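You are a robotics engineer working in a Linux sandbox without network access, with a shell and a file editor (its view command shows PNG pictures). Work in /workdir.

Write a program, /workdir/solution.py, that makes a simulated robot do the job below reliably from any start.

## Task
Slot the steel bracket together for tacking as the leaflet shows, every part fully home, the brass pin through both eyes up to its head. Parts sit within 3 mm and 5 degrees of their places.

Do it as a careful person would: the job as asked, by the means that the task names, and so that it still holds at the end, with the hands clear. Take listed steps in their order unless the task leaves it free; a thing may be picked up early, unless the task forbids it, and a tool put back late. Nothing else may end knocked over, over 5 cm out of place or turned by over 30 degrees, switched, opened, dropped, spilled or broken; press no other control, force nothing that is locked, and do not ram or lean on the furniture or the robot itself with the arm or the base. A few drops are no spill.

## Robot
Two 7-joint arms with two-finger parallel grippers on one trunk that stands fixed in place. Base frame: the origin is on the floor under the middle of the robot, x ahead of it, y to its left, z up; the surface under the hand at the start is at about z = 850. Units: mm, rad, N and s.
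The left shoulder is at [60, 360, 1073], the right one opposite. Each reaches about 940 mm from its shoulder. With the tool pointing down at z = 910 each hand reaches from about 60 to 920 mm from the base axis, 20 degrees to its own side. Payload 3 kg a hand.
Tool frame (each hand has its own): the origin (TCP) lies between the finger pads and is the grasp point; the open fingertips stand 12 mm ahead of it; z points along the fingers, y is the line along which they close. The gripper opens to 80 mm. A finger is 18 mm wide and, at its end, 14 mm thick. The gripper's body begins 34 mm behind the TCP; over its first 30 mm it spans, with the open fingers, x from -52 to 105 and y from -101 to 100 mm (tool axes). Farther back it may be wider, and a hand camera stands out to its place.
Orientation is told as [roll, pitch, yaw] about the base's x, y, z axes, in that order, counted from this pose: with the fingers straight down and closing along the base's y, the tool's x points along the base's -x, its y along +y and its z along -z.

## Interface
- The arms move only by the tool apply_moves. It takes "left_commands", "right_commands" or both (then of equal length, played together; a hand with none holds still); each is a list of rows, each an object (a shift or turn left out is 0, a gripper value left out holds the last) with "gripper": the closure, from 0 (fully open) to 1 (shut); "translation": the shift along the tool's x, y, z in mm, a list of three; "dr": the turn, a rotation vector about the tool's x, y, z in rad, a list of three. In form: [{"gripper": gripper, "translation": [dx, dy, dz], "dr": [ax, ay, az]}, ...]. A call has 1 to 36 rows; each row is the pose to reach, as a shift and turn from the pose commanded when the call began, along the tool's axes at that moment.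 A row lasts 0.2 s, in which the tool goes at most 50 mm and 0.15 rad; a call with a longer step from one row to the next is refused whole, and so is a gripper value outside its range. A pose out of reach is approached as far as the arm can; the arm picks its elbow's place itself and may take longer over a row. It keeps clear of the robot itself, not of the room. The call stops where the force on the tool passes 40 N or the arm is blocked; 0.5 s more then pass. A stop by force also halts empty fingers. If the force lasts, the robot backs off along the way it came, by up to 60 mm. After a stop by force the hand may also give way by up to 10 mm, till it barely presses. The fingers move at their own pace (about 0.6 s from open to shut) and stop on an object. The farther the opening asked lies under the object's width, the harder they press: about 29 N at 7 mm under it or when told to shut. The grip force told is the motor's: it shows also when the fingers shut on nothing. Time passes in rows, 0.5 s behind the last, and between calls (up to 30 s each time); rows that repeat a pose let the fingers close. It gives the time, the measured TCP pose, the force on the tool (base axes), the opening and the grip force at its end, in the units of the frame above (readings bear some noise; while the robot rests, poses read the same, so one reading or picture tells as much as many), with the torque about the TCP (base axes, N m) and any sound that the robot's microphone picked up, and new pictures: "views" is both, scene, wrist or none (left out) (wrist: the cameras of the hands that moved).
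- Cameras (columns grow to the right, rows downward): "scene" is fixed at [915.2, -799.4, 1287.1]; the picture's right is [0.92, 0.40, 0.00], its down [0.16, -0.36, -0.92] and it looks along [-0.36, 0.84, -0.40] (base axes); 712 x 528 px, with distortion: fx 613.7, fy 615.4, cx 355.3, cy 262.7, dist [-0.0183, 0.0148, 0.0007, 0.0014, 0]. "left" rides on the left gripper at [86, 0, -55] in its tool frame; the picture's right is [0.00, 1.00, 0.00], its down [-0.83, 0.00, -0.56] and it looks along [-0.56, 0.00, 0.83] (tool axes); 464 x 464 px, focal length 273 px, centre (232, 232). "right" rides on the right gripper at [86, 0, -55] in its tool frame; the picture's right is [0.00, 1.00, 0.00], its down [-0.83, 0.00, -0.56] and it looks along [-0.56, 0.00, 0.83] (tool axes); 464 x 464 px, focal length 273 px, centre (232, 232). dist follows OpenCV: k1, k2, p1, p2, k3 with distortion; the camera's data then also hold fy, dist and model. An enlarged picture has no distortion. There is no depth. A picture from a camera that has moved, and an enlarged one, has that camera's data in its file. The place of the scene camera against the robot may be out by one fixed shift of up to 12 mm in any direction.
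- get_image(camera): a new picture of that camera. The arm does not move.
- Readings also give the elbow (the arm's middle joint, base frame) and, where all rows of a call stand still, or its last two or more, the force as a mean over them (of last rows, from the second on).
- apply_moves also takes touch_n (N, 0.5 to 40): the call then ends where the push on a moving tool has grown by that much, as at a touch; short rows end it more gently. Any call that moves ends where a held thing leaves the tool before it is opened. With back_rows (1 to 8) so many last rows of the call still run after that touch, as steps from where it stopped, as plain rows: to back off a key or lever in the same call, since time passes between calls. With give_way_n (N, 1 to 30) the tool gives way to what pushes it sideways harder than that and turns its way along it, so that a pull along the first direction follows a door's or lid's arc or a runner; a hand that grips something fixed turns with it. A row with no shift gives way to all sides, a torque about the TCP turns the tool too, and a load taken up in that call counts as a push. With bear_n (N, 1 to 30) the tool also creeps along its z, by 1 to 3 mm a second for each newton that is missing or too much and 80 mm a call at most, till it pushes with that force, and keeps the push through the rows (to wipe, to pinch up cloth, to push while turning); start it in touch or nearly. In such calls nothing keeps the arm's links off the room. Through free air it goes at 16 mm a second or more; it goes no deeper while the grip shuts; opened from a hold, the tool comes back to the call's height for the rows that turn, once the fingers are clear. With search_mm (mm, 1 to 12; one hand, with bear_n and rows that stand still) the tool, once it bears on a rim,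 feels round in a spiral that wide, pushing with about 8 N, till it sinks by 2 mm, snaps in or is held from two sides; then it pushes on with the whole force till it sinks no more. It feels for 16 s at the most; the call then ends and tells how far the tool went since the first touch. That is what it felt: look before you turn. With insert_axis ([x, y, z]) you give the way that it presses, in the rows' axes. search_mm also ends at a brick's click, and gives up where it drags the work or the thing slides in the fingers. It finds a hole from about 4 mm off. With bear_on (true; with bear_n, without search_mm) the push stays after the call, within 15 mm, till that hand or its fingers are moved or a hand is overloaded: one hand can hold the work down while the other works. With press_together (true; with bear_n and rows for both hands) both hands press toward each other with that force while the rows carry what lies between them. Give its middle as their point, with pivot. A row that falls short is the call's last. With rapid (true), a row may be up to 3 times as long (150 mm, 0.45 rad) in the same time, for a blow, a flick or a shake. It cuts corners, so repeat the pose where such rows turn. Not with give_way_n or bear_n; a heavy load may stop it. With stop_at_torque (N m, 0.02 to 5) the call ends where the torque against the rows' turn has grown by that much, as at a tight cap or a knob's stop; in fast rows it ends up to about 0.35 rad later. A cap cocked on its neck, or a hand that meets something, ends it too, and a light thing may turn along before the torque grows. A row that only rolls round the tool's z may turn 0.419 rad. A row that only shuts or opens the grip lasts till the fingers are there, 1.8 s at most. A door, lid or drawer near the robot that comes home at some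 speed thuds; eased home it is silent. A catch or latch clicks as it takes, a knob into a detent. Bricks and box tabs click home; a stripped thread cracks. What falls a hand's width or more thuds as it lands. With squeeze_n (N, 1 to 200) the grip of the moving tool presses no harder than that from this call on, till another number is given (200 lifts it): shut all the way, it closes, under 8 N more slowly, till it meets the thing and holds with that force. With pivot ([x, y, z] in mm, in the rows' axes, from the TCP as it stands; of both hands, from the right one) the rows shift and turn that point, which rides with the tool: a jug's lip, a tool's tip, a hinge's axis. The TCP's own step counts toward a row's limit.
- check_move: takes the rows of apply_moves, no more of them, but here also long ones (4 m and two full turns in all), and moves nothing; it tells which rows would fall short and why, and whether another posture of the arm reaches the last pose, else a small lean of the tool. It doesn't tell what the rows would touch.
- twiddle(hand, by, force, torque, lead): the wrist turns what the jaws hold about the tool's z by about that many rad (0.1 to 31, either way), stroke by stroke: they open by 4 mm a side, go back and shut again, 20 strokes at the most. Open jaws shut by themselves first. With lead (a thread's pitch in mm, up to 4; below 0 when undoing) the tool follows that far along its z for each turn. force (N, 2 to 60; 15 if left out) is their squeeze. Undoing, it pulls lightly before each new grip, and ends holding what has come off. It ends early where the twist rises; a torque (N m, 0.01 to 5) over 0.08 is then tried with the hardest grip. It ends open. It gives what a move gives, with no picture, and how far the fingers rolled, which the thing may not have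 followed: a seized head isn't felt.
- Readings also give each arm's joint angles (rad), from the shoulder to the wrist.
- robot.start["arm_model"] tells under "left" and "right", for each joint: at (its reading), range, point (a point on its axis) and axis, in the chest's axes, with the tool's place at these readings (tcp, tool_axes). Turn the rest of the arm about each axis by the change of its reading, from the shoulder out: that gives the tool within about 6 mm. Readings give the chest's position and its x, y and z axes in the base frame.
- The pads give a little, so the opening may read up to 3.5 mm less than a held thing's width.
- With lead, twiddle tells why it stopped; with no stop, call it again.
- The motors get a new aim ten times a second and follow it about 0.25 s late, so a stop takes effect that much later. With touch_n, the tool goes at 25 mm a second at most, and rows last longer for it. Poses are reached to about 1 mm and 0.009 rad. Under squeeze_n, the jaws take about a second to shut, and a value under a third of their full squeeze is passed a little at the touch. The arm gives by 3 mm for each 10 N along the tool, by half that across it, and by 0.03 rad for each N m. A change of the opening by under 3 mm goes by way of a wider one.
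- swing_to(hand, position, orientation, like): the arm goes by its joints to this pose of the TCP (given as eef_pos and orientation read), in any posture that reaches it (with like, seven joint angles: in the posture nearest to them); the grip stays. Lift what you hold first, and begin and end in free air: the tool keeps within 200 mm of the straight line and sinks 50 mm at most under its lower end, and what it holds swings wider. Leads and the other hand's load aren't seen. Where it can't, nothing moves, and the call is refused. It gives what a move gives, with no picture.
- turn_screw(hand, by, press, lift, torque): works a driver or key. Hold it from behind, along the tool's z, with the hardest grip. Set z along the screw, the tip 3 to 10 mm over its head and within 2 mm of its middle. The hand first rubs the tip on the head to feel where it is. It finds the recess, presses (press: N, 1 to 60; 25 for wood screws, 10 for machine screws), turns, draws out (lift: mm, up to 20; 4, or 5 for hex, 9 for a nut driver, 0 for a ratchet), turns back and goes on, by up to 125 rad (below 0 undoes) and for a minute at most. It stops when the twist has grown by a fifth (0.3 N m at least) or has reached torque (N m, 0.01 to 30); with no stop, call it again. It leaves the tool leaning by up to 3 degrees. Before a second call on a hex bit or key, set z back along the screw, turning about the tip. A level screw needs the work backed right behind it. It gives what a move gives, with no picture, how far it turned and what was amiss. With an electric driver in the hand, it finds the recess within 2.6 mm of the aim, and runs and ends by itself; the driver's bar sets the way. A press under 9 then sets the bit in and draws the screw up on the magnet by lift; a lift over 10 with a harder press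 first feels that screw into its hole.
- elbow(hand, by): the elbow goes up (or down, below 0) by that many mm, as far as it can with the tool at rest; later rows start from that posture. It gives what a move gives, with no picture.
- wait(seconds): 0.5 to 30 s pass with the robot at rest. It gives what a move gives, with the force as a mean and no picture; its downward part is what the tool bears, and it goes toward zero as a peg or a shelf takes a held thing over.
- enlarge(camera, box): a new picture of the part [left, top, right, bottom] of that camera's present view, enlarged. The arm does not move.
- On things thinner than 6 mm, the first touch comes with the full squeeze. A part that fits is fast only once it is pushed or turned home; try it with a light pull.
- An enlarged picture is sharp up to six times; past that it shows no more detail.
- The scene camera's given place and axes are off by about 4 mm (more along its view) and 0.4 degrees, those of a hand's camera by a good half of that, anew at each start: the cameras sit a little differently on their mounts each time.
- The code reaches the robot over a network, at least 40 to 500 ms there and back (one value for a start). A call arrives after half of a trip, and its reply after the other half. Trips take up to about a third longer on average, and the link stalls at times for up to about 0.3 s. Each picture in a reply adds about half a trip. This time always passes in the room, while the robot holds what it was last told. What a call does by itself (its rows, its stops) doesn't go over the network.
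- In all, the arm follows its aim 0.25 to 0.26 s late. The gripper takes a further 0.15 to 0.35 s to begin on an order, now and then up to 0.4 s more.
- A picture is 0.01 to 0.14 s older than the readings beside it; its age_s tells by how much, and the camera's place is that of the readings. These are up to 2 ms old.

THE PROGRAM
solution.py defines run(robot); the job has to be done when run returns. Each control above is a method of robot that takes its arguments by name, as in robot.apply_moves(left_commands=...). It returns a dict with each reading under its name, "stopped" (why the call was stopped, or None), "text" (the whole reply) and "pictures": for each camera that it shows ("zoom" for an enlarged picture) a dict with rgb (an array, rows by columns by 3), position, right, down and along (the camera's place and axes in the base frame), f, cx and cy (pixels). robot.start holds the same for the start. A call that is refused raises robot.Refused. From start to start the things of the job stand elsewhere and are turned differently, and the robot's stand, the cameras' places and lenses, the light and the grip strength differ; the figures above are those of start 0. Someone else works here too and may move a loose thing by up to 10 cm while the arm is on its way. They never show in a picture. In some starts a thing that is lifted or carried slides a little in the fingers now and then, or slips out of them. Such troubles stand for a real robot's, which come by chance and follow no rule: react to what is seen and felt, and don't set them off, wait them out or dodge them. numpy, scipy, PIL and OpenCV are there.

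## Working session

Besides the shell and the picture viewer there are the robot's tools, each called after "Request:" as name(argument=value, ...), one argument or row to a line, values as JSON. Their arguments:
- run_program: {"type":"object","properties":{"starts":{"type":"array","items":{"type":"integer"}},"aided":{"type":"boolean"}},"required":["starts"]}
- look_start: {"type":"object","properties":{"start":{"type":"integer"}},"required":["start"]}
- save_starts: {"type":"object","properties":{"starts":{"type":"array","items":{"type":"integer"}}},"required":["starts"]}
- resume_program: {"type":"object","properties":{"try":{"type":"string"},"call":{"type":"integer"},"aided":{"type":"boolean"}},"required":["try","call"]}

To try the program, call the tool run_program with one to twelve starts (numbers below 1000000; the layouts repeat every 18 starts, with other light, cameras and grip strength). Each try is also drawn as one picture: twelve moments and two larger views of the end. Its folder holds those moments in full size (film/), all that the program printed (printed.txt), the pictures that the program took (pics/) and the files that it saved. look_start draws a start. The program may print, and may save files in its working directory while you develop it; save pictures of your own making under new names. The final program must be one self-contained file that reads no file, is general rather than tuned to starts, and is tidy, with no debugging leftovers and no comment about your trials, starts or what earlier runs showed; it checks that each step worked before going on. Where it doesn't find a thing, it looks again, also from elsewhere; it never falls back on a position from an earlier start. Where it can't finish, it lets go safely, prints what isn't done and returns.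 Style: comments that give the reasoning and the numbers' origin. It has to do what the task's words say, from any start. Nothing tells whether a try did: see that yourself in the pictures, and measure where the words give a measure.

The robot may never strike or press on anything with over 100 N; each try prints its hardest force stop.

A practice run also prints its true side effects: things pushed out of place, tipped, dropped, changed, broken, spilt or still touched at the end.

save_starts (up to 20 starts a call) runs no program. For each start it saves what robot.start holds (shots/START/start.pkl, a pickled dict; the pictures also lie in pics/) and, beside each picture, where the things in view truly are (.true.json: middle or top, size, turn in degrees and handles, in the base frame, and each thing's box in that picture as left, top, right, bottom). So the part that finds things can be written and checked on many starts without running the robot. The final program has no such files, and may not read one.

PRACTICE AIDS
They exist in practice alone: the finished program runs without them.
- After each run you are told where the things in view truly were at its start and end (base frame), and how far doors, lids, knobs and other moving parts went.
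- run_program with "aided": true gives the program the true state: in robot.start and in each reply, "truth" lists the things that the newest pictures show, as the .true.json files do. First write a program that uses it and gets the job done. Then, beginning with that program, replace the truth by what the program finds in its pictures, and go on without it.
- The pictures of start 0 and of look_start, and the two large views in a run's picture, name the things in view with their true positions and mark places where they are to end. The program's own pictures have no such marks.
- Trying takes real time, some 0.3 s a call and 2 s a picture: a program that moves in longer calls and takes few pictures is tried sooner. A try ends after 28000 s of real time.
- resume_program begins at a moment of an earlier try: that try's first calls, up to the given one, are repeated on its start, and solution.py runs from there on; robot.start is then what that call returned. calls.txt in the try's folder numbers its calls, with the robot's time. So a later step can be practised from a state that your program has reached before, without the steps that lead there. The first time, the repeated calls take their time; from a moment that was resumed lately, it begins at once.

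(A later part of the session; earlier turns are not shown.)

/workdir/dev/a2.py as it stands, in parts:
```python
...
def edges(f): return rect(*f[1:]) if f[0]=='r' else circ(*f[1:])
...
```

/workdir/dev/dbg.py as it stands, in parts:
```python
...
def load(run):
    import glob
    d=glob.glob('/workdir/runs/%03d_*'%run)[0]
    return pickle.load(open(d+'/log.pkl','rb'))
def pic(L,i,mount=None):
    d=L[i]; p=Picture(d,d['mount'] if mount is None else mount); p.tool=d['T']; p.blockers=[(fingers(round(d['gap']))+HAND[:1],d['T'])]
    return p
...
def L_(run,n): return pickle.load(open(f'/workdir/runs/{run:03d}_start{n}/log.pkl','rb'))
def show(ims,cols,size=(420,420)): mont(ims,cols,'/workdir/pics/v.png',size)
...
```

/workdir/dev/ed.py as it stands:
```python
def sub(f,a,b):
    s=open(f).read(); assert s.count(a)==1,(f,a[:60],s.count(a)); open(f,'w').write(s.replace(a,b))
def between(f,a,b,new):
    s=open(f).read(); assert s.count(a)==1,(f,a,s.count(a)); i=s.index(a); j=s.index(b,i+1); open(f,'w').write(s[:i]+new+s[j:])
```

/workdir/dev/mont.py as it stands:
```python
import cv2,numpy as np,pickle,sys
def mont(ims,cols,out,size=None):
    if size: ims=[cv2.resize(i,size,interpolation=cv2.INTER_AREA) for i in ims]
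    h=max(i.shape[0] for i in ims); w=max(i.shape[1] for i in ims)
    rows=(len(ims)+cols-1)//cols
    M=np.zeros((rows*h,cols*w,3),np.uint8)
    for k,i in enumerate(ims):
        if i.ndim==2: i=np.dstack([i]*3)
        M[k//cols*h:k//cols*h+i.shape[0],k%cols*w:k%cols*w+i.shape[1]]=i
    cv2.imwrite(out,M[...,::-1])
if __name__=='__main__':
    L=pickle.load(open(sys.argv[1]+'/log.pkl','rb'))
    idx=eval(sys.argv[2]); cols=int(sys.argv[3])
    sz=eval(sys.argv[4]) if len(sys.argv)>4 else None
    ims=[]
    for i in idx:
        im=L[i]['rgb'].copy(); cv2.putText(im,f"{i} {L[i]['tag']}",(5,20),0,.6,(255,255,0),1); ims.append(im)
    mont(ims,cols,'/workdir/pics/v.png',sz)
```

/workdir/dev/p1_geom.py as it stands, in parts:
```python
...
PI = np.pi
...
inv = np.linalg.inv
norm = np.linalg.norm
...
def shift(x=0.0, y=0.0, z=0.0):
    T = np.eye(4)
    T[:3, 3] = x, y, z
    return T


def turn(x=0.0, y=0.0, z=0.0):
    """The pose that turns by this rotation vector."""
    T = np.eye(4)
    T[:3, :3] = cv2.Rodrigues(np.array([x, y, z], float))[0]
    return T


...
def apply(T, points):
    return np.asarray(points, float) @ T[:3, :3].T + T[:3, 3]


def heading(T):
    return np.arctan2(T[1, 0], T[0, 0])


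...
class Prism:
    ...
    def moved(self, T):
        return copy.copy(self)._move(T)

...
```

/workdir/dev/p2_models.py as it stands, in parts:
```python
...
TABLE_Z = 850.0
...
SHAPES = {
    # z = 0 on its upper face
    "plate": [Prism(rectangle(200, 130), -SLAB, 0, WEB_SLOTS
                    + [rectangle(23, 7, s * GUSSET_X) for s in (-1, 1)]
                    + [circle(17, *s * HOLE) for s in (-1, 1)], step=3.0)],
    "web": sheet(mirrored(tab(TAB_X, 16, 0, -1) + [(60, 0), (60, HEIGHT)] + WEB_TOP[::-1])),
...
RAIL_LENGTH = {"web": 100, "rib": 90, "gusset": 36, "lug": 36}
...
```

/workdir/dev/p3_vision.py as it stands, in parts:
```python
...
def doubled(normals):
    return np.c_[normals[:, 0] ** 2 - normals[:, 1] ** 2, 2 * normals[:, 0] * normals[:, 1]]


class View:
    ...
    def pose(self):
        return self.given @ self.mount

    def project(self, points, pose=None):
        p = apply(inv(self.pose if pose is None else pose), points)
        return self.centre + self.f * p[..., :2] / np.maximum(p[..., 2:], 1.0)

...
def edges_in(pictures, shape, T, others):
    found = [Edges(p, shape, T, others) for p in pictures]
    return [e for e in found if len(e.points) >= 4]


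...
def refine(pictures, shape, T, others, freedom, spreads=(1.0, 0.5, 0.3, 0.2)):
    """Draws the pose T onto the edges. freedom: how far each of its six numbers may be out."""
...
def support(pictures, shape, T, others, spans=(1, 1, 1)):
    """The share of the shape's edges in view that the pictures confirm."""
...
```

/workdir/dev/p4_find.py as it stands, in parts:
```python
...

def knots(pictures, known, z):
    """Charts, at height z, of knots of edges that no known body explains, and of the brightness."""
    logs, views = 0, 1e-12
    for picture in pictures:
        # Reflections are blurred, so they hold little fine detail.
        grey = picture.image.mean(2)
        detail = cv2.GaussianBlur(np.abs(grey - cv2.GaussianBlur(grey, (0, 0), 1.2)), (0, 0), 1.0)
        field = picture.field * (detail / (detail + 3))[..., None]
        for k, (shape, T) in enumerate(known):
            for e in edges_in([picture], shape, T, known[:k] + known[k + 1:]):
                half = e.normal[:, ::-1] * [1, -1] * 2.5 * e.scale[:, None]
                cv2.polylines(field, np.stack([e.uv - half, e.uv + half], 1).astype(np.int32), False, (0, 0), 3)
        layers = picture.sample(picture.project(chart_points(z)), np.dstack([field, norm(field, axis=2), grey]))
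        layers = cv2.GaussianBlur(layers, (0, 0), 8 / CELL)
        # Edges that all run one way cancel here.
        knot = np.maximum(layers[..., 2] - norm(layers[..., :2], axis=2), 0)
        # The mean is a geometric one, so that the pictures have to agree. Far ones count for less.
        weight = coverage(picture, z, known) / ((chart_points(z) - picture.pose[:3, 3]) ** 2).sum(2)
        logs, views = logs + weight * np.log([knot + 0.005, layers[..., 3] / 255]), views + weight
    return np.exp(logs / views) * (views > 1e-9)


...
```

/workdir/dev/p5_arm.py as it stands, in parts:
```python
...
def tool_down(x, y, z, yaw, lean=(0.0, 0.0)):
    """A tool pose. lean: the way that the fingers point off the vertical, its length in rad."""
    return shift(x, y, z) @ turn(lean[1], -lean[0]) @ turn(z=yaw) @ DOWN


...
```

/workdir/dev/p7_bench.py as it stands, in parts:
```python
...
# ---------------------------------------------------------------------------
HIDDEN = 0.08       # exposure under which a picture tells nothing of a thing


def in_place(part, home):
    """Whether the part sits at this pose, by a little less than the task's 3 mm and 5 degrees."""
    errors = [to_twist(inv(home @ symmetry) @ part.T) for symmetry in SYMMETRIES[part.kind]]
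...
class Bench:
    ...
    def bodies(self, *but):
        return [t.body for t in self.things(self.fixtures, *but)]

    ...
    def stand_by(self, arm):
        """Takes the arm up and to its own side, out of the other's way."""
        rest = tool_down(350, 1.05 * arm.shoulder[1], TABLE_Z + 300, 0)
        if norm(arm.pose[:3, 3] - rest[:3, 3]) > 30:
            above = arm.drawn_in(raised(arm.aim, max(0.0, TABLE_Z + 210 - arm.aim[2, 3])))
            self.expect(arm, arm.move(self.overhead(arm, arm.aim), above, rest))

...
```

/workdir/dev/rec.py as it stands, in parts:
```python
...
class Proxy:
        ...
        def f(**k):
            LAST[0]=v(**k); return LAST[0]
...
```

```bash
cd /workdir/runs; grep -A7 'def stand_by' 017_start33/solution.py; python3 - <<'E'
import pickle,numpy as np
np.set_printoptions(precision=2,suppress=True)
for s,idx in ((33,range(49,57)),(69,range(94,101)),(22,range(101,106))):
    L=pickle.load(open(f'/workdir/runs/019_start{s}/log.pkl','rb'))
    for i in idx: print(s,i,L[i]['cam'],L[i]['T'][:3,3].round(),L[i]['T'][:3,2],L[i]['tag'])
E
grep -v '^ ' 019_start22/notes.txt | awk -F'[][]' '$2>=33 && $2<=100' | cut -c1-170
```

```text
    def stand_by(self, arm):
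        """Takes the arm up and to its own side, out of the other's way."""
        rest = tool_down(380, 1.3 * arm.shoulder[1], TABLE_Z + 300, 0)
        if norm(arm.pose[:3, 3] - rest[:3, 3]) > 30:
            above = arm.drawn_in(raised(arm.aim, max(0.0, TABLE_Z + 210 - arm.aim[2, 3])))
            self.expect(arm, arm.move(self.overhead(arm, arm.aim), above, rest))

    # -- looking -------------------------------------------------------------
33 49 right [ 501. -346.  955.] [-0. -0. -1.] 
33 50 right [ 501. -346.  947.] [-0.  0. -1.] 
33 51 right [ 501. -346.  947.] [-0.  0. -1.] 
33 52 left [ 651.  137. 1163.] [-0.14  0.05 -0.99] survey
33 53 right [ 513.  -34. 1175.] [-0.25 -0.17 -0.95] survey
33 54 right [ 563. -305. 1174.] [-0.29 -0.03 -0.96] survey
33 55 right [ 698. -178. 1160.] [-0.15 -0.04 -0.99] survey
33 56 left [ 654.  137. 1160.] [-0.14  0.05 -0.99] survey
69 94 left [ 604. -206.  983.] [ 0.21 -0.2  -0.96] 
69 95 left [ 564. -108. 1135.] [-0.  0. -1.] 
69 96 left [ 625. -164.  978.] [ 0.11 -0.1  -0.99] 
69 97 left [ 666. -142.  985.] [ 0.22 -0.2  -0.96] 
69 98 left [ 657. -186. 1000.] [ 0.32 -0.29 -0.9 ] 
69 99 left [ 652.  137. 1163.] [-0.14  0.06 -0.99] survey
69 100 right [ 513.  -36. 1175.] [-0.24 -0.17 -0.96] survey
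22 101 right [367. -83. 988.] [ 0. -0. -1.] 
22 102 right [ 835. -382.  993.] [ 0.56  0.03 -0.83] 
22 103 right [ 853. -254. 1020.] [ 0.43  0.03 -0.9 ] 
22 104 left [ 384. -216.  987.] [-0. -0. -1.] 
22 105 left [ 668.  154. 1143.] [ 0.  0. -1.] survey
[33] sight plate [1.2 0.016 0.4 0.000 -0.000 -0.025] 0.77 exposure 0.45
[34] sight web [0.6 0.1 -0.009 0.003 0.000 -0.006] 0.73 exposure 0.44
[34] seated web [0.6 0.1 -0.009 0.003 0.000 -0.006]
[34] PLAN rib right 0.33 0.00
[35] sight rib [1.0 0.8 0.002 -0.002 0.000 -0.001] 0.80 exposure 0.26
[35] gripped rib 6.10 [1.4 -0.3 -0.6 -0.001 0.003 0.006] [-0.4 -0.2 0.060]
[35] DROPPED rib [607.0 94.7 976.0] stopped in row 6 (right hand): the held thing left the tool; the commanded pose is now the measured one
[35] SETBACK the rib is not where it was
[39] rack [674.9 99.2] -0.78 0.46
[39] plate [516.8 -183.3] 0.73
[39] sight rack [-0.7 4.1 0.1 -0.000 0.000 -0.005] 0.56 exposure 3.19
[41] examined rib [603.3 92.7 870.7] [-0.043 -0.038 1.0] 0.48
[41] PLAN rib left 0.81 0.00
[46]   own [1.6 3.0 1.6 0.005 -0.001 0.006] 0.74
[46]   own [3.8 0.030 2.0 0.003 -0.002 0.006] 0.70
[46]   own [3.8 0.2 1.5 0.001 -0.002 0.007] 0.67
[46]   own [1.5 -2.0 1.8 -0.006 0.001 0.006] 0.69
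[46]   own [-0.9 -0.2 1.6 -0.005 0.005 0.006] 0.67
[46] mount left 5 [2.6 -1.1 1.2 -0.000 -0.000 0.005]
[47] sight rib [-0.2 -2.1 0.001 -0.016 -0.000 -0.009] 0.74 exposure 0.42
[47] gripped rib 5.80 [-1.0 0.092 0.3 0.001 0.002 0.003] [-0.8 -0.5 -0.3]
[48]    TRUE in tool frame [1.6 0.8 -0.3] tilt 0
[49]    TRUE in tool frame [1.6 0.8 -0.3] tilt 0
[49] load rib [0.1 0.1 0.061 0.001 0.001 -0.004] 0.75 | 0.58 [4.1 0.056 -0.000] 0.38 [3.4 1.9 -0.000] 0.33
[49] sight plate [0.1 0.8 0.2 -0.000 0.000 -0.001] 0.74 exposure 0.59
[51] load rib [0.028 -0.002 -0.027 0.000 0.000 -0.000] 0.75 | 0.56 [0.3 -0.1 -0.001] 0.57 [0.4 -0.2 -0.001] 0.58
[51] sight plate [-0.3 0.020 -0.1 -0.000 0.000 -0.000] 0.63 exposure 0.48
[51] touch 0.05 [-0.1 0.4 0.046 0.005 -0.002 -0.000] [-0.7 -0.3 -0.3] True
[52] sight plate [0.1 -0.073 -0.008 -0.000 0.000 -0.000] 0.62 exposure 0.47
[53] sight rib [-0.7 0.3 0.001 -0.002 0.000 0.001] 0.83 exposure 0.24
[53] seated rib [-0.7 0.3 0.001 -0.002 0.000 0.001]
[53] PLAN rib left 0.31 0.00
[54] sight rib [-0.1 -1.8 -0.000 -0.003 0.000 -0.003] 0.84 exposure 0.26
[54] gripped rib 5.70 [-2.5 0.4 -1.1 0.004 -0.003 -0.003] [-0.3 -0.080 -0.020]
[56] load rib [0.048 0.2 0.2 0.001 0.002 -0.002] 0.74 | 0.49 [4.1 0.2 -0.000] 0.34 [3.5 1.5 -0.000] 0.38
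[56] sight plate [-0.2 -0.2 0.2 -0.000 -0.000 0.003] 0.65 exposure 0.52
[58] load rib [0.4 -0.026 -0.2 0.001 -0.001 -0.002] 0.75 | 0.48 [0.4 -0.2 -0.001] 0.55 [0.6 -0.4 -0.000] 0.58
[58] sight plate [-0.091 0.1 0.033 -0.000 -0.000 0.003] 0.61 exposure 0.43
[58] touch -0.13 [-0.013 0.065 -0.1 -0.000 -0.002 -0.006] [-0.7 0.3 -0.4] True
[59] sight plate [0.3 -0.027 0.1 -0.000 -0.000 0.001] 0.60 exposure 0.43
[60] sight rib [-0.4 0.3 0.003 0.002 0.000 -0.001] 0.85 exposure 0.35
[60] seated rib [-0.4 0.3 0.003 0.002 0.000 -0.001]
[60] PLAN rib right 1.16 0.00
[61] sight rib [2.5 -1.8 -0.000 -0.003 -0.000 0.025] 0.35 exposure 0.25
[61] SETBACK the rib is not where it was
[65] rack [675.6 102.0] -0.79 0.48
[65] plate [516.6 -183.2] 0.72
[65] sight rack [0.7 1.5 0.4 -0.000 0.000 -0.002] 0.58 exposure 3.37
[67] examined rib [603.7 93.0 872.3] [-0.063 -0.042 1.0] 0.45
[67] PLAN rib right 1.43 0.00
[68] sight rib [6.5 -2.7 -0.000 -0.004 -0.000 0.016] 0.38 exposure 0.54
[68] SETBACK the rib is not where it was
[72] rack [675.5 101.8] -0.79 0.48
[72] plate [516.9 -183.1] 0.73
[72] sight rack [0.8 1.8 0.3 -0.000 0.000 -0.002] 0.58 exposure 3.35
[74] examined rib [604.0 92.5 875.5] [-0.2 -0.016 1.0] 0.35
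[75] stray [1018.0 -296.0] 1 rib [1064.3 -312.2 853.1] [-0.7 0.7 -0.001] 0.33
[77] stray [390.0 -110.0] 2 rib [397.4 -76.6 852.1] [-1.0 -0.3 0.016] 0.21
[79] stray [462.0 -110.0] 2 rib [421.0 -131.1 851.4] [0.5 0.9 0.015] 0.19
[81] stray [394.0 -176.0] 2 rib [402.9 -210.3 854.1] [0.7 0.7 0.017] 0.27
[81] stray [1086.0 -30.0] 0 rib [1086.0 -8.0 853.0] [0.000 -1.0 0.000] 0.00
[83] stray [912.0 -264.0] 2 rib [932.9 -266.1 853.5] [-0.8 -0.6 0.007] 0.24
[85] stray [738.0 314.0] 2 rib [756.5 332.9 851.3] [-0.6 0.8 -0.003] 0.20
[87] stray [738.0 -524.0] 2 rib [729.4 -474.3 852.8] [0.2 -1.0 -0.007] 0.23
[89] stray [736.0 -104.0] 2 rib [740.4 -76.3 852.2] [-1.0 -0.3 0.004] 0.15
[91] stray [462.0 36.0] 2 rib [433.1 21.0 851.3] [0.6 -0.8 -0.003] 0.20
[93] stray [808.0 -178.0] 2 rib [791.8 -156.0 854.8] [0.7 0.7 0.001] 0.20
[95] stray [876.0 -106.0] 2 rib [889.0 -105.5 852.1] [-0.8 0.5 0.004] 0.19
[95] survey: a rib is not to be seen
[99] rack [675.3 101.8] -0.78 0.50
[99] plate [516.9 -183.2] 0.72
[99] sight rack [1.0 2.2 0.091 0.000 0.000 -0.002] 0.59 exposure 4.03
```

```bash
cd /workdir/dev; python3 - <<'E'
from ed import *
sub('p7_bench.py','''        rest = tool_down(350, 1.05 * arm.shoulder[1], TABLE_Z + 300, 0)
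''','''        rest = tool_down(*RESTS[arm.side], TABLE_Z + 300, 0)
''')
sub('p7_bench.py','''HIDDEN = 0.08       # exposure under which a picture tells nothing of a thing
''','''HIDDEN = 0.08       # exposure under which a picture tells nothing of a thing
# Where an idle hand waits. The right one leaves room for the left arm over the plate; the left
# one has the bench's monitor beside it.
RESTS = {"right": (280, -550), "left": (350, 378)}
''')
sub('p4_find.py','''        field = picture.field * (detail / (detail + 3))[..., None]
        for k, (shape, T) in enumerate(known):
            for e in edges_in([picture], shape, T, known[:k] + known[k + 1:]):
                half = e.normal[:, ::-1] * [1, -1] * 2.5 * e.scale[:, None]
                cv2.polylines(field, np.stack([e.uv - half, e.uv + half], 1).astype(np.int32), False, (0, 0), 3)
''','''        field = unexplained(picture, known) * (detail / (detail + 3))[..., None]
''')
sub('p4_find.py','''def knots(pictures, known, z):''','''def unexplained(picture, known):
    """The picture's edge field without the edges of the known bodies."""
    field = picture.field.copy()
    for k, (shape, T) in enumerate(known):
        for e in edges_in([picture], shape, T, known[:k] + known[k + 1:]):
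            half = e.normal[:, ::-1] * [1, -1] * 2.5 * e.scale[:, None]
            cv2.polylines(field, np.stack([e.uv - half, e.uv + half], 1).astype(np.int32), False, (0, 0),
                          max(3, round(1.5 * np.median(e.scale))))
    return field


def knots(pictures, known, z):''')
E
cat >> p4_find.py <<'E'

def relief(bodies, corner, size):
    """The height of the table and of the bodies on it, in cells of 1 mm from the corner on."""
    heights = np.full((size, size), TABLE_Z, np.float32)
    solids = [apply(T, prism.edges[:, :3]) for shape, T in bodies for prism in shape]
    for points in sorted(solids, key=lambda points: points[:, 2].max()):
        hull = cv2.convexHull(np.round(points[:, :2] - corner).astype(np.int32))
        cv2.fillConvexPoly(heights, hull, points[:, 2].max())
    return heights


# How a flat part can come to rest: its slope, and in how many turns about its own normal that is tried.
SLOPES = ((0, 1), (0.2, 8), (0.42, 8), (0.7, 4), (1.0, 4), (1.3, 4), (PI / 2, 16))


def landings(pictures, kind, spot, square, others, span=40, step=4.0):
    """Poses of a flat part within the span of the spot, the likeliest first.

    It is let down in every attitude on to what is there, and the outline of the face toward
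    each camera is held against the picture. The yaws begin at `square`, that of the rails.
    """
    prism = SHAPES[kind][0]
    rows = prism.moved(inv(prism.frame)).edges
    rows = rows[rows[:, 8] > 0.5]
    rows = rows[::1 + len(rows) // 70]
    outline, tangents = (rows[:, :3] - prism.middle) * [1, 1, 0], rows[:, 3:6]
    grid = spot[:2] + np.mgrid[-span:span + 1:step, -span:span + 1:step].reshape(2, -1).T
    corner = spot[:2] - span - 80
    heights = relief(others, corner, 2 * (span + 80))
    views = []
    for picture in pictures:
        sigma = 0.5 * step * picture.f / norm(picture.pose[:3, 3] - spot)
        field = cv2.GaussianBlur(0.3 * picture.field + 0.7 * unexplained(picture, others), (0, 0), sigma)
        views.append((picture, inv(picture.pose), field * sigma))
    found = []
    faces = [turn(), turn(y=PI)] if kind == "gusset" else [turn()]
    attitudes = [turn(x=slope) @ turn(z=2 * PI * k / count) @ face
                 for slope, count in SLOPES for k in range(count) for face in faces]
    yaws = square + np.linspace(0, 2 * PI, 4 * round(norm(prism.half) / step), endpoint=False)
    for attitude, yaw in itertools.product(attitudes, yaws):
        R = turn(z=yaw) @ attitude
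        points, thickness = apply(R, outline), R[:3, 2] * prism.half[2]
        u, v = ((grid[:, k, None] - corner[k] + points[:, k] + 0.5).astype(np.int32) for k in (0, 1))
        middles = np.c_[grid, (heights[v, u] - points[:, 2]).max(1) + abs(thickness[2])]
        score = 0
        for picture, back, field in views:
            face = points + thickness * np.sign(thickness @ (picture.pose[:3, 3] - spot))
            along = picture.project(spot + face + apply(R, tangents)) - picture.project(spot + face)
            normals = doubled(along[:, ::-1] * [-1, 1]) / (norm(along, axis=1)[:, None] + 1e-9)
            x, y, z = (apply(back, middles).T[:, :, None] + (back[:3, :3] @ face.T)[:, None]).astype(np.float32)
            seen = cv2.remap(field, x / z * picture.f + np.float32(picture.centre[0]),
                             y / z * picture.f + np.float32(picture.centre[1]), cv2.INTER_NEAREST)
            score = score + seen.reshape(len(grid), -1) @ normals.ravel().astype(np.float32) / np.median(norm(along, axis=1))
        best = score.argmax()
        found.append((score[best], shift(*middles[best]) @ R @ shift(*-prism.middle) @ inv(prism.frame)))
    return [T for _, T in sorted(found, key=lambda f: -f[0])]

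E
cat > g1.py <<'E'
from dbg import *
import time
CENTRE={'web':(0,0,25),'rib':(0,0,25),'gusset':(1,0,18.25),'lug':(0,0,18.25),'deck':(0,0,4),'boss':(0,0,3.25),'pin':(13.5,0,0),'plate':(0,0,-4)}
def cases():
    for n in (19,20,31,32,38,39,45,48,51,52):
        L=L_(18,n)
        for i in range(5,len(L)):
            d=L[i]; th=d['things']
            if d['gap']<70: continue
            high=[(k,T) for k,T,_ in th if k in RAIL_LENGTH and T[2,3]>900]
            if not high: continue
            k,T=high[0]; others=[(SHAPES[a],b) for a,b,_ in th if b is not T and a!='fixtures']
            known=[apply(b,CENTRE[a]) for a,b,_ in th if b is not T and a in CENTRE]
            ts=[t for t in d['truth'] if k in t['name'] and min(norm(c-t['centre']) for c in known)>6]
            if not ts: continue
            t=min(ts,key=lambda t:norm(T[:2,3]-t['centre'][:2]))
            yield n,i,k,[pic(L,i)],np.r_[T[:2,3],870],heading(th[0][1]),others,t
if __name__=='__main__':
  for j,(n,i,k,ps,spot,sq,others,t) in enumerate(cases()):
    if j%2!=int(sys.argv[1]): continue
    if np.abs(spot[:2]-t['centre'][:2]).max()>40: spot[:2]=np.array(t['centre'][:2])+[20,-15]
    t0=time.time(); Ts=landings(ps,k,spot,sq,others); t1=time.time()
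    out=[]
    for r,T in enumerate(Ts[:24]):
        T=refine(ps,SHAPES[k],T,others,(4,4,4,.15,.15,.15),(2.5,1.5,1,.5,.3)); out.append((support(ps,SHAPES[k],T,others),r,T))
    q,r,T=max(out,key=lambda o:o[0])
    e=apply(T,CENTRE[k])-t['centre']; tilt=np.degrees(np.arccos(T[2,2]))
    print(n,i,k,'h%.0f t%d'%(t['centre'][2]-850,t['tilt']),'| q%.2f r%d'%(q,r),e.round(1),'t%.0f'%tilt,'%.0fs %.0fs'%(t1-t0,time.time()-t1),'' if norm(e)<5 else 'XXX',flush=True)
E
export OMP_NUM_THREADS=1 OPENBLAS_NUM_THREADS=1; (timeout 500 python3 g1.py 0 > /tmp/a.txt 2>&1 & timeout 500 python3 g1.py 1 > /tmp/b.txt 2>&1; wait); sort -n /tmp/a.txt /tmp/b.txt | cut -c1-110
```

```text
19 10 gusset h36 t66 | q0.38 r14 [-44.2 -21.7   0.6] t148 9s 4s XXX
19 6 web h11 t104 | q0.84 r17 [-0.6  0.5 -0.4] t107 19s 3s 
19 8 gusset h14 t135 | q0.46 r19 [-2.4 -2.4 10.2] t91 11s 2s XXX
20 10 rib h37 t0 | q0.65 r3 [ 1.1  1.1 -0.6] t0 12s 3s 
20 12 rib h37 t0 | q0.59 r10 [-30.  -23.7  19.8] t93 10s 2s XXX
20 14 gusset h38 t0 | q0.27 r17 [-31.3 -23.9 -14.4] t149 10s 3s XXX
20 6 web h32 t0 | q0.35 r19 [25.  45.  -3.6] t164 13s 3s XXX
20 8 web h3 t90 | q0.74 r11 [-0.3  0.5  0.6] t89 14s 5s 
31 6 web h44 t0 | q0.55 r20 [ 38.7 -40.4  26.9] t137 12s 3s XXX
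31 8 gusset h10 t108 | q0.85 r5 [ 0.6 -0.4 -0.5] t107 9s 2s 
32 10 gusset h32 t90 | q0.43 r6 [-0.1  6.9 -4.3] t95 7s 2s XXX
32 12 lug h38 t33 | q0.58 r5 [ 8.8 22.9 -4.7] t86 6s 2s XXX
32 6 web h44 t0 | q0.44 r20 [-28.8 -35.4  19.2] t89 12s 3s XXX
32 8 gusset h26 t0 | q0.48 r19 [12.  13.2 -4.8] t84 9s 2s XXX
38 10 gusset h36 t66 | q0.84 r21 [ 0.7  1.4 -1.9] t61 7s 2s 
38 6 web h11 t104 | q0.85 r15 [-0.7  0.2 -0.5] t106 11s 3s 
38 8 gusset h26 t0 | q0.28 r9 [-29.5 -13.8  -7.1] t96 8s 2s XXX
39 10 rib h9 t90 | q0.81 r5 [ 1.5  1.4 -2.3] t91 8s 3s 
39 12 rib h26 t63 | q0.59 r9 [18.5 17.6 23.9] t96 8s 2s XXX
39 14 rib h37 t0 | q0.67 r14 [ 1.4  2.2 -1.2] t0 8s 2s 
39 16 gusset h26 t0 | q0.26 r13 [39.9 17.  -1.7] t144 5s 1s XXX
39 18 gusset h32 t0 | q0.61 r10 [-33.1 -21.9 -10. ] t89 6s 1s XXX
39 20 lug h3 t90 | q0.75 r2 [ 2.9  0.6 -1.5] t86 3s 1s 
39 22 lug h28 t90 | q0.78 r17 [ 1.4  1.9 -2. ] t92 3s 1s 
39 6 web h32 t0 | q0.40 r22 [-38.1   0.6  20.4] t91 9s 3s XXX
39 8 web h32 t0 | q0.73 r21 [0.5 1.8 0.8] t1 9s 3s 
45 10 rib h25 t0 | q0.70 r12 [-0.9  0.9  2.2] t1 7s 3s 
45 12 rib h8 t83 | q0.84 r2 [-0.3  1.2  1.8] t83 6s 2s 
45 14 rib h28 t90 | q0.82 r23 [ 0.   1.2 -1. ] t91 8s 2s 
45 16 gusset h14 t135 | q0.57 r9 [-18.7 -54.3  12.1] t20 5s 1s XXX
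45 18 gusset h26 t0 | q0.61 r8 [ 6.3 31.  -1.6] t144 7s 2s XXX
45 20 lug h38 t4 | q0.46 r15 [ 7.1  3.6 -8.1] t109 3s 1s XXX
45 6 web h32 t0 | q0.25 r6 [-11.8  -5.   -2.2] t147 7s 2s XXX
45 8 web h9 t90 | q0.78 r20 [ 0.7  2.5 -2.5] t91 9s 2s 
48 10 rib h9 t90 | q0.86 r6 [-1.1  0.2 -0.6] t90 8s 2s 
48 12 rib h37 t0 | q0.70 r11 [-1.4  0.1 -0.6] t0 7s 2s 
48 14 rib h34 t69 | q0.66 r13 [-1.3 -0.3 -1.3] t72 8s 2s 
48 16 gusset h38 t0 | q0.45 r21 [-40.8 -13.2  -8.4] t158 8s 2s XXX
48 6 web h32 t0 | q0.34 r8 [-25.3  -3.9  -2. ] t149 10s 3s XXX
48 8 web h60 t90 | q0.64 r23 [-2.8  0.2  1.5] t90 10s 3s 
51 10 gusset h26 t0 | q0.44 r22 [12.1 10.5 -2.3] t35 7s 2s XXX
51 12 gusset h38 t0 | q0.74 r15 [ 0.3 -0.  -1.2] t2 8s 2s 
51 6 web h3 t90 | q0.80 r16 [-1.2 -0.8  0.4] t90 9s 2s 
51 8 web h44 t0 | q0.65 r10 [-35.2 -29.8  35.7] t84 10s 2s XXX
52 10 gusset h38 t0 | q0.45 r22 [-36.  -19.2 -10. ] t157 6s 1s XXX
52 6 web h32 t0 | q0.32 r19 [-33.4  -6.3  19.6] t92 9s 3s XXX
52 8 web h44 t0 | q0.56 r21 [ 1.  -0.2 -1.4] t1 11s 2s 
```

```bash
cd /workdir/dev; cat > g2.py <<'E'
from g1 import *
ims=[]
for n,i,k,ps,spot,sq,others,t in cases():
    if (n,i) in ((19,10),(19,6),(31,8),(32,10),(32,12),(38,10),(39,12),(39,22),(45,14),(48,14),(48,8),(45,12)):
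        p=ps[0]; u,v=p.project(np.array(t['centre'],float)).astype(int); im=np.pad(p.rgb,((90,90),(90,90),(0,0)))[v:v+180,u:u+180]
        im=cv2.resize(im,(360,360),interpolation=cv2.INTER_CUBIC); cv2.putText(im,'%d/%d %s h%d t%d'%(n,i,k,t['centre'][2]-850,t['tilt']),(3,16),0,.55,(255,255,0),2); ims.append(im)
show(ims,4,(360,360))
E
python3 g2.py
```

```text
(no output)
```

View /workdir/pics/v.png

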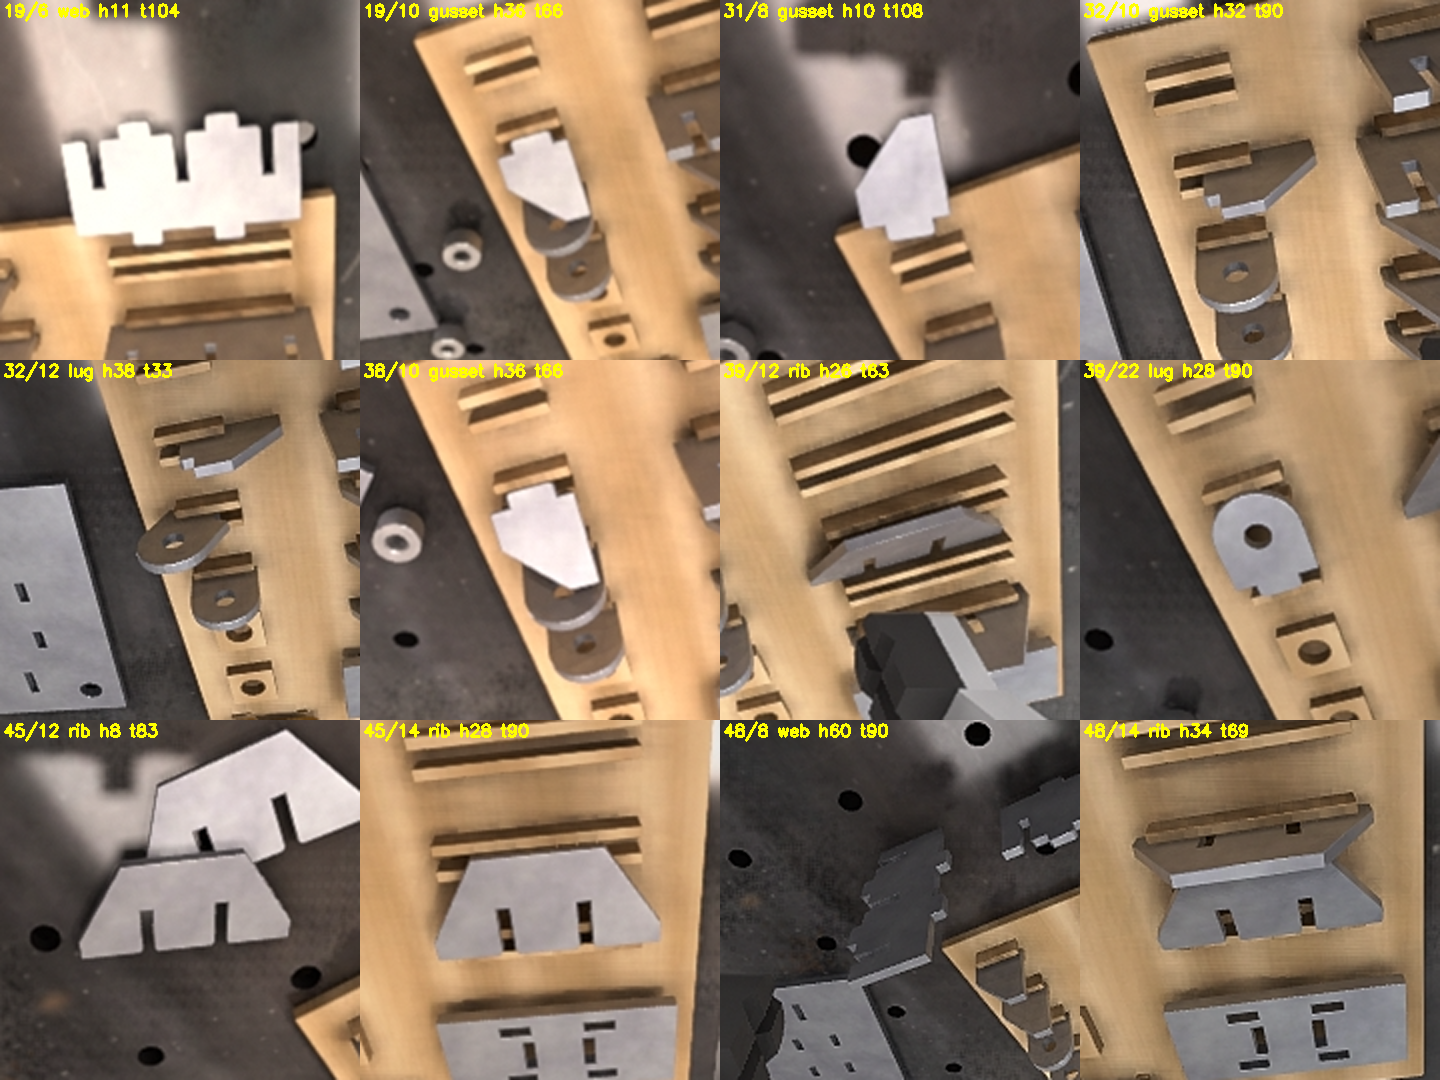

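```bash
cd /workdir/runs; grep -B7 -A8 'SETBACK' 019_start35/notes.txt | grep -v ' own ' | cut -c1-175; echo ======; grep -B5 -A9 -m1 'SETBACK the boss' 019_start69/notes.txt | grep -v ' own '| cut -c1-175
```

```text
[84] mount left 5 [-0.7 -1.4 1.1 -0.001 -0.002 0.001]
[85] sight boss [0.5 -0.5 0.002 -0.000 0.000 -0.000] 0.54 exposure 0.13
[85] gripped boss 0.00 [-0.7 -0.3 -1.2 -0.004 -0.001 0.001] [0.060 -0.1 -0.030]
[85] SETBACK the boss is not where it was
[89] rack [549.7 35.7] 0.00 0.59
[89] plate [710.5 -231.1] 0.76
[89] sight rack [0.8 1.2 0.7 -0.000 0.000 -0.001] 0.67 exposure 3.44
[91] examined boss [711.9 225.1 850.9] [0.017 0.063 1.0] 0.23
[93] stray [794.0 180.0] 2 boss [794.9 180.8 857.7] [-0.007 -0.007 1.0] 0.74
[93] PLAN boss left 27.07 0.79
[94] sight boss [0.7 -0.2 0.002 -0.000 0.000 -0.000] 0.58 exposure 0.13
[94] gripped boss 22.60 [-0.4 -0.5 0.5 0.003 0.003 -0.003] [-0.1 0.2 0.060]
--
[122] sight deck [-0.052 0.4 -0.030 0.000 -0.001 0.001] 0.86 exposure 0.39
[122] touch 3.38 [0.2 0.4 3.4 -0.007 0.004 0.000] [0.3 -0.7 0.1] True
[122] search [-2.4 2.4 3.3 -0.004 0.004 -0.018] [-0.080 -0.1 7.3] 
[123] sight plate [-2.4 -2.4 0.2 -0.000 0.000 0.000] 0.90 exposure 0.41
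[123] sight deck [-0.002 0.2 -0.005 0.000 -0.000 0.000] 0.83 exposure 0.44
[124] sight lug [4.5 2.6 -0.002 0.003 0.000 -0.010] 0.68 exposure 0.26
[124] seated lug [4.5 2.6 -0.002 0.003 0.000 -0.010]
[124] SETBACK the lug is not where it was
[128] rack [549.7 35.8] 0.00 0.53
[128] plate [710.5 -230.9] 0.75
[128] sight rack [0.6 0.9 0.9 -0.000 0.000 -0.000] 0.68 exposure 3.67
[130] examined lug [727.9 -222.1 924.0] [-0.001 -0.001 1.0] 0.71
[130] PLAN lug right 2.10 0.00
[131] sight lug [0.089 0.3 -0.000 -0.004 -0.000 0.007] 0.82 exposure 0.16
[131] gripped lug 6.10 [0.4 0.4 0.031 -0.002 -0.000 0.001] [0.2 -0.2 0.1]
[133] load lug [-0.014 0.3 -0.081 -0.002 0.000 0.001] 0.84 | 0.59 [-2.6 -0.2 0.000] 0.39 [-4.1 1.9 0.000] 0.53
======
[10] stray [584.0 -222.0] 2 boss [584.2 -222.3 857.4] [0.000 0.005 1.0] 0.77
[12] stray [758.0 12.0] 2 boss [759.0 10.5 857.6] [-0.012 0.005 1.0] 0.79
[12] park right 0.08 [420.0 -160.0 850.0] 0.00
[13] sight boss [0.072 -0.036 0.000 0.001 -0.001 -0.000] 0.76 exposure 0.17
[13] gripped boss 0.30 [-1.4 -0.074 0.5 0.000 -0.002 0.004] [0.030 -0.030 0.1]
[13] SETBACK the boss is not where it was
[17] rack [533.2 31.3] -0.78 0.59
[17] plate [816.4 -142.3] 0.86
[17] sight rack [-0.3 -0.2 0.018 0.000 -0.000 -0.001] 0.53 exposure 2.92
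[19] examined boss [589.1 -222.8 847.1] [0.041 0.084 1.0] 0.18
[21] stray [556.0 -150.0] 2 boss [559.9 -154.8 862.0] [-0.3 0.9 0.007] 0.64
[21] hook right [78.+42.j 18.+98.j  1. +0.j] [0.6 0.5 3.1 0.085]
[22] sight plate [-0.4 -0.2 0.5 0.000 0.000 -0.000] 0.81 exposure 0.50
[22] hooked 5.28 [-2.9 -0.5 8.2]
[22] towed 6.28 [5.2 4.9 12.7] None
```

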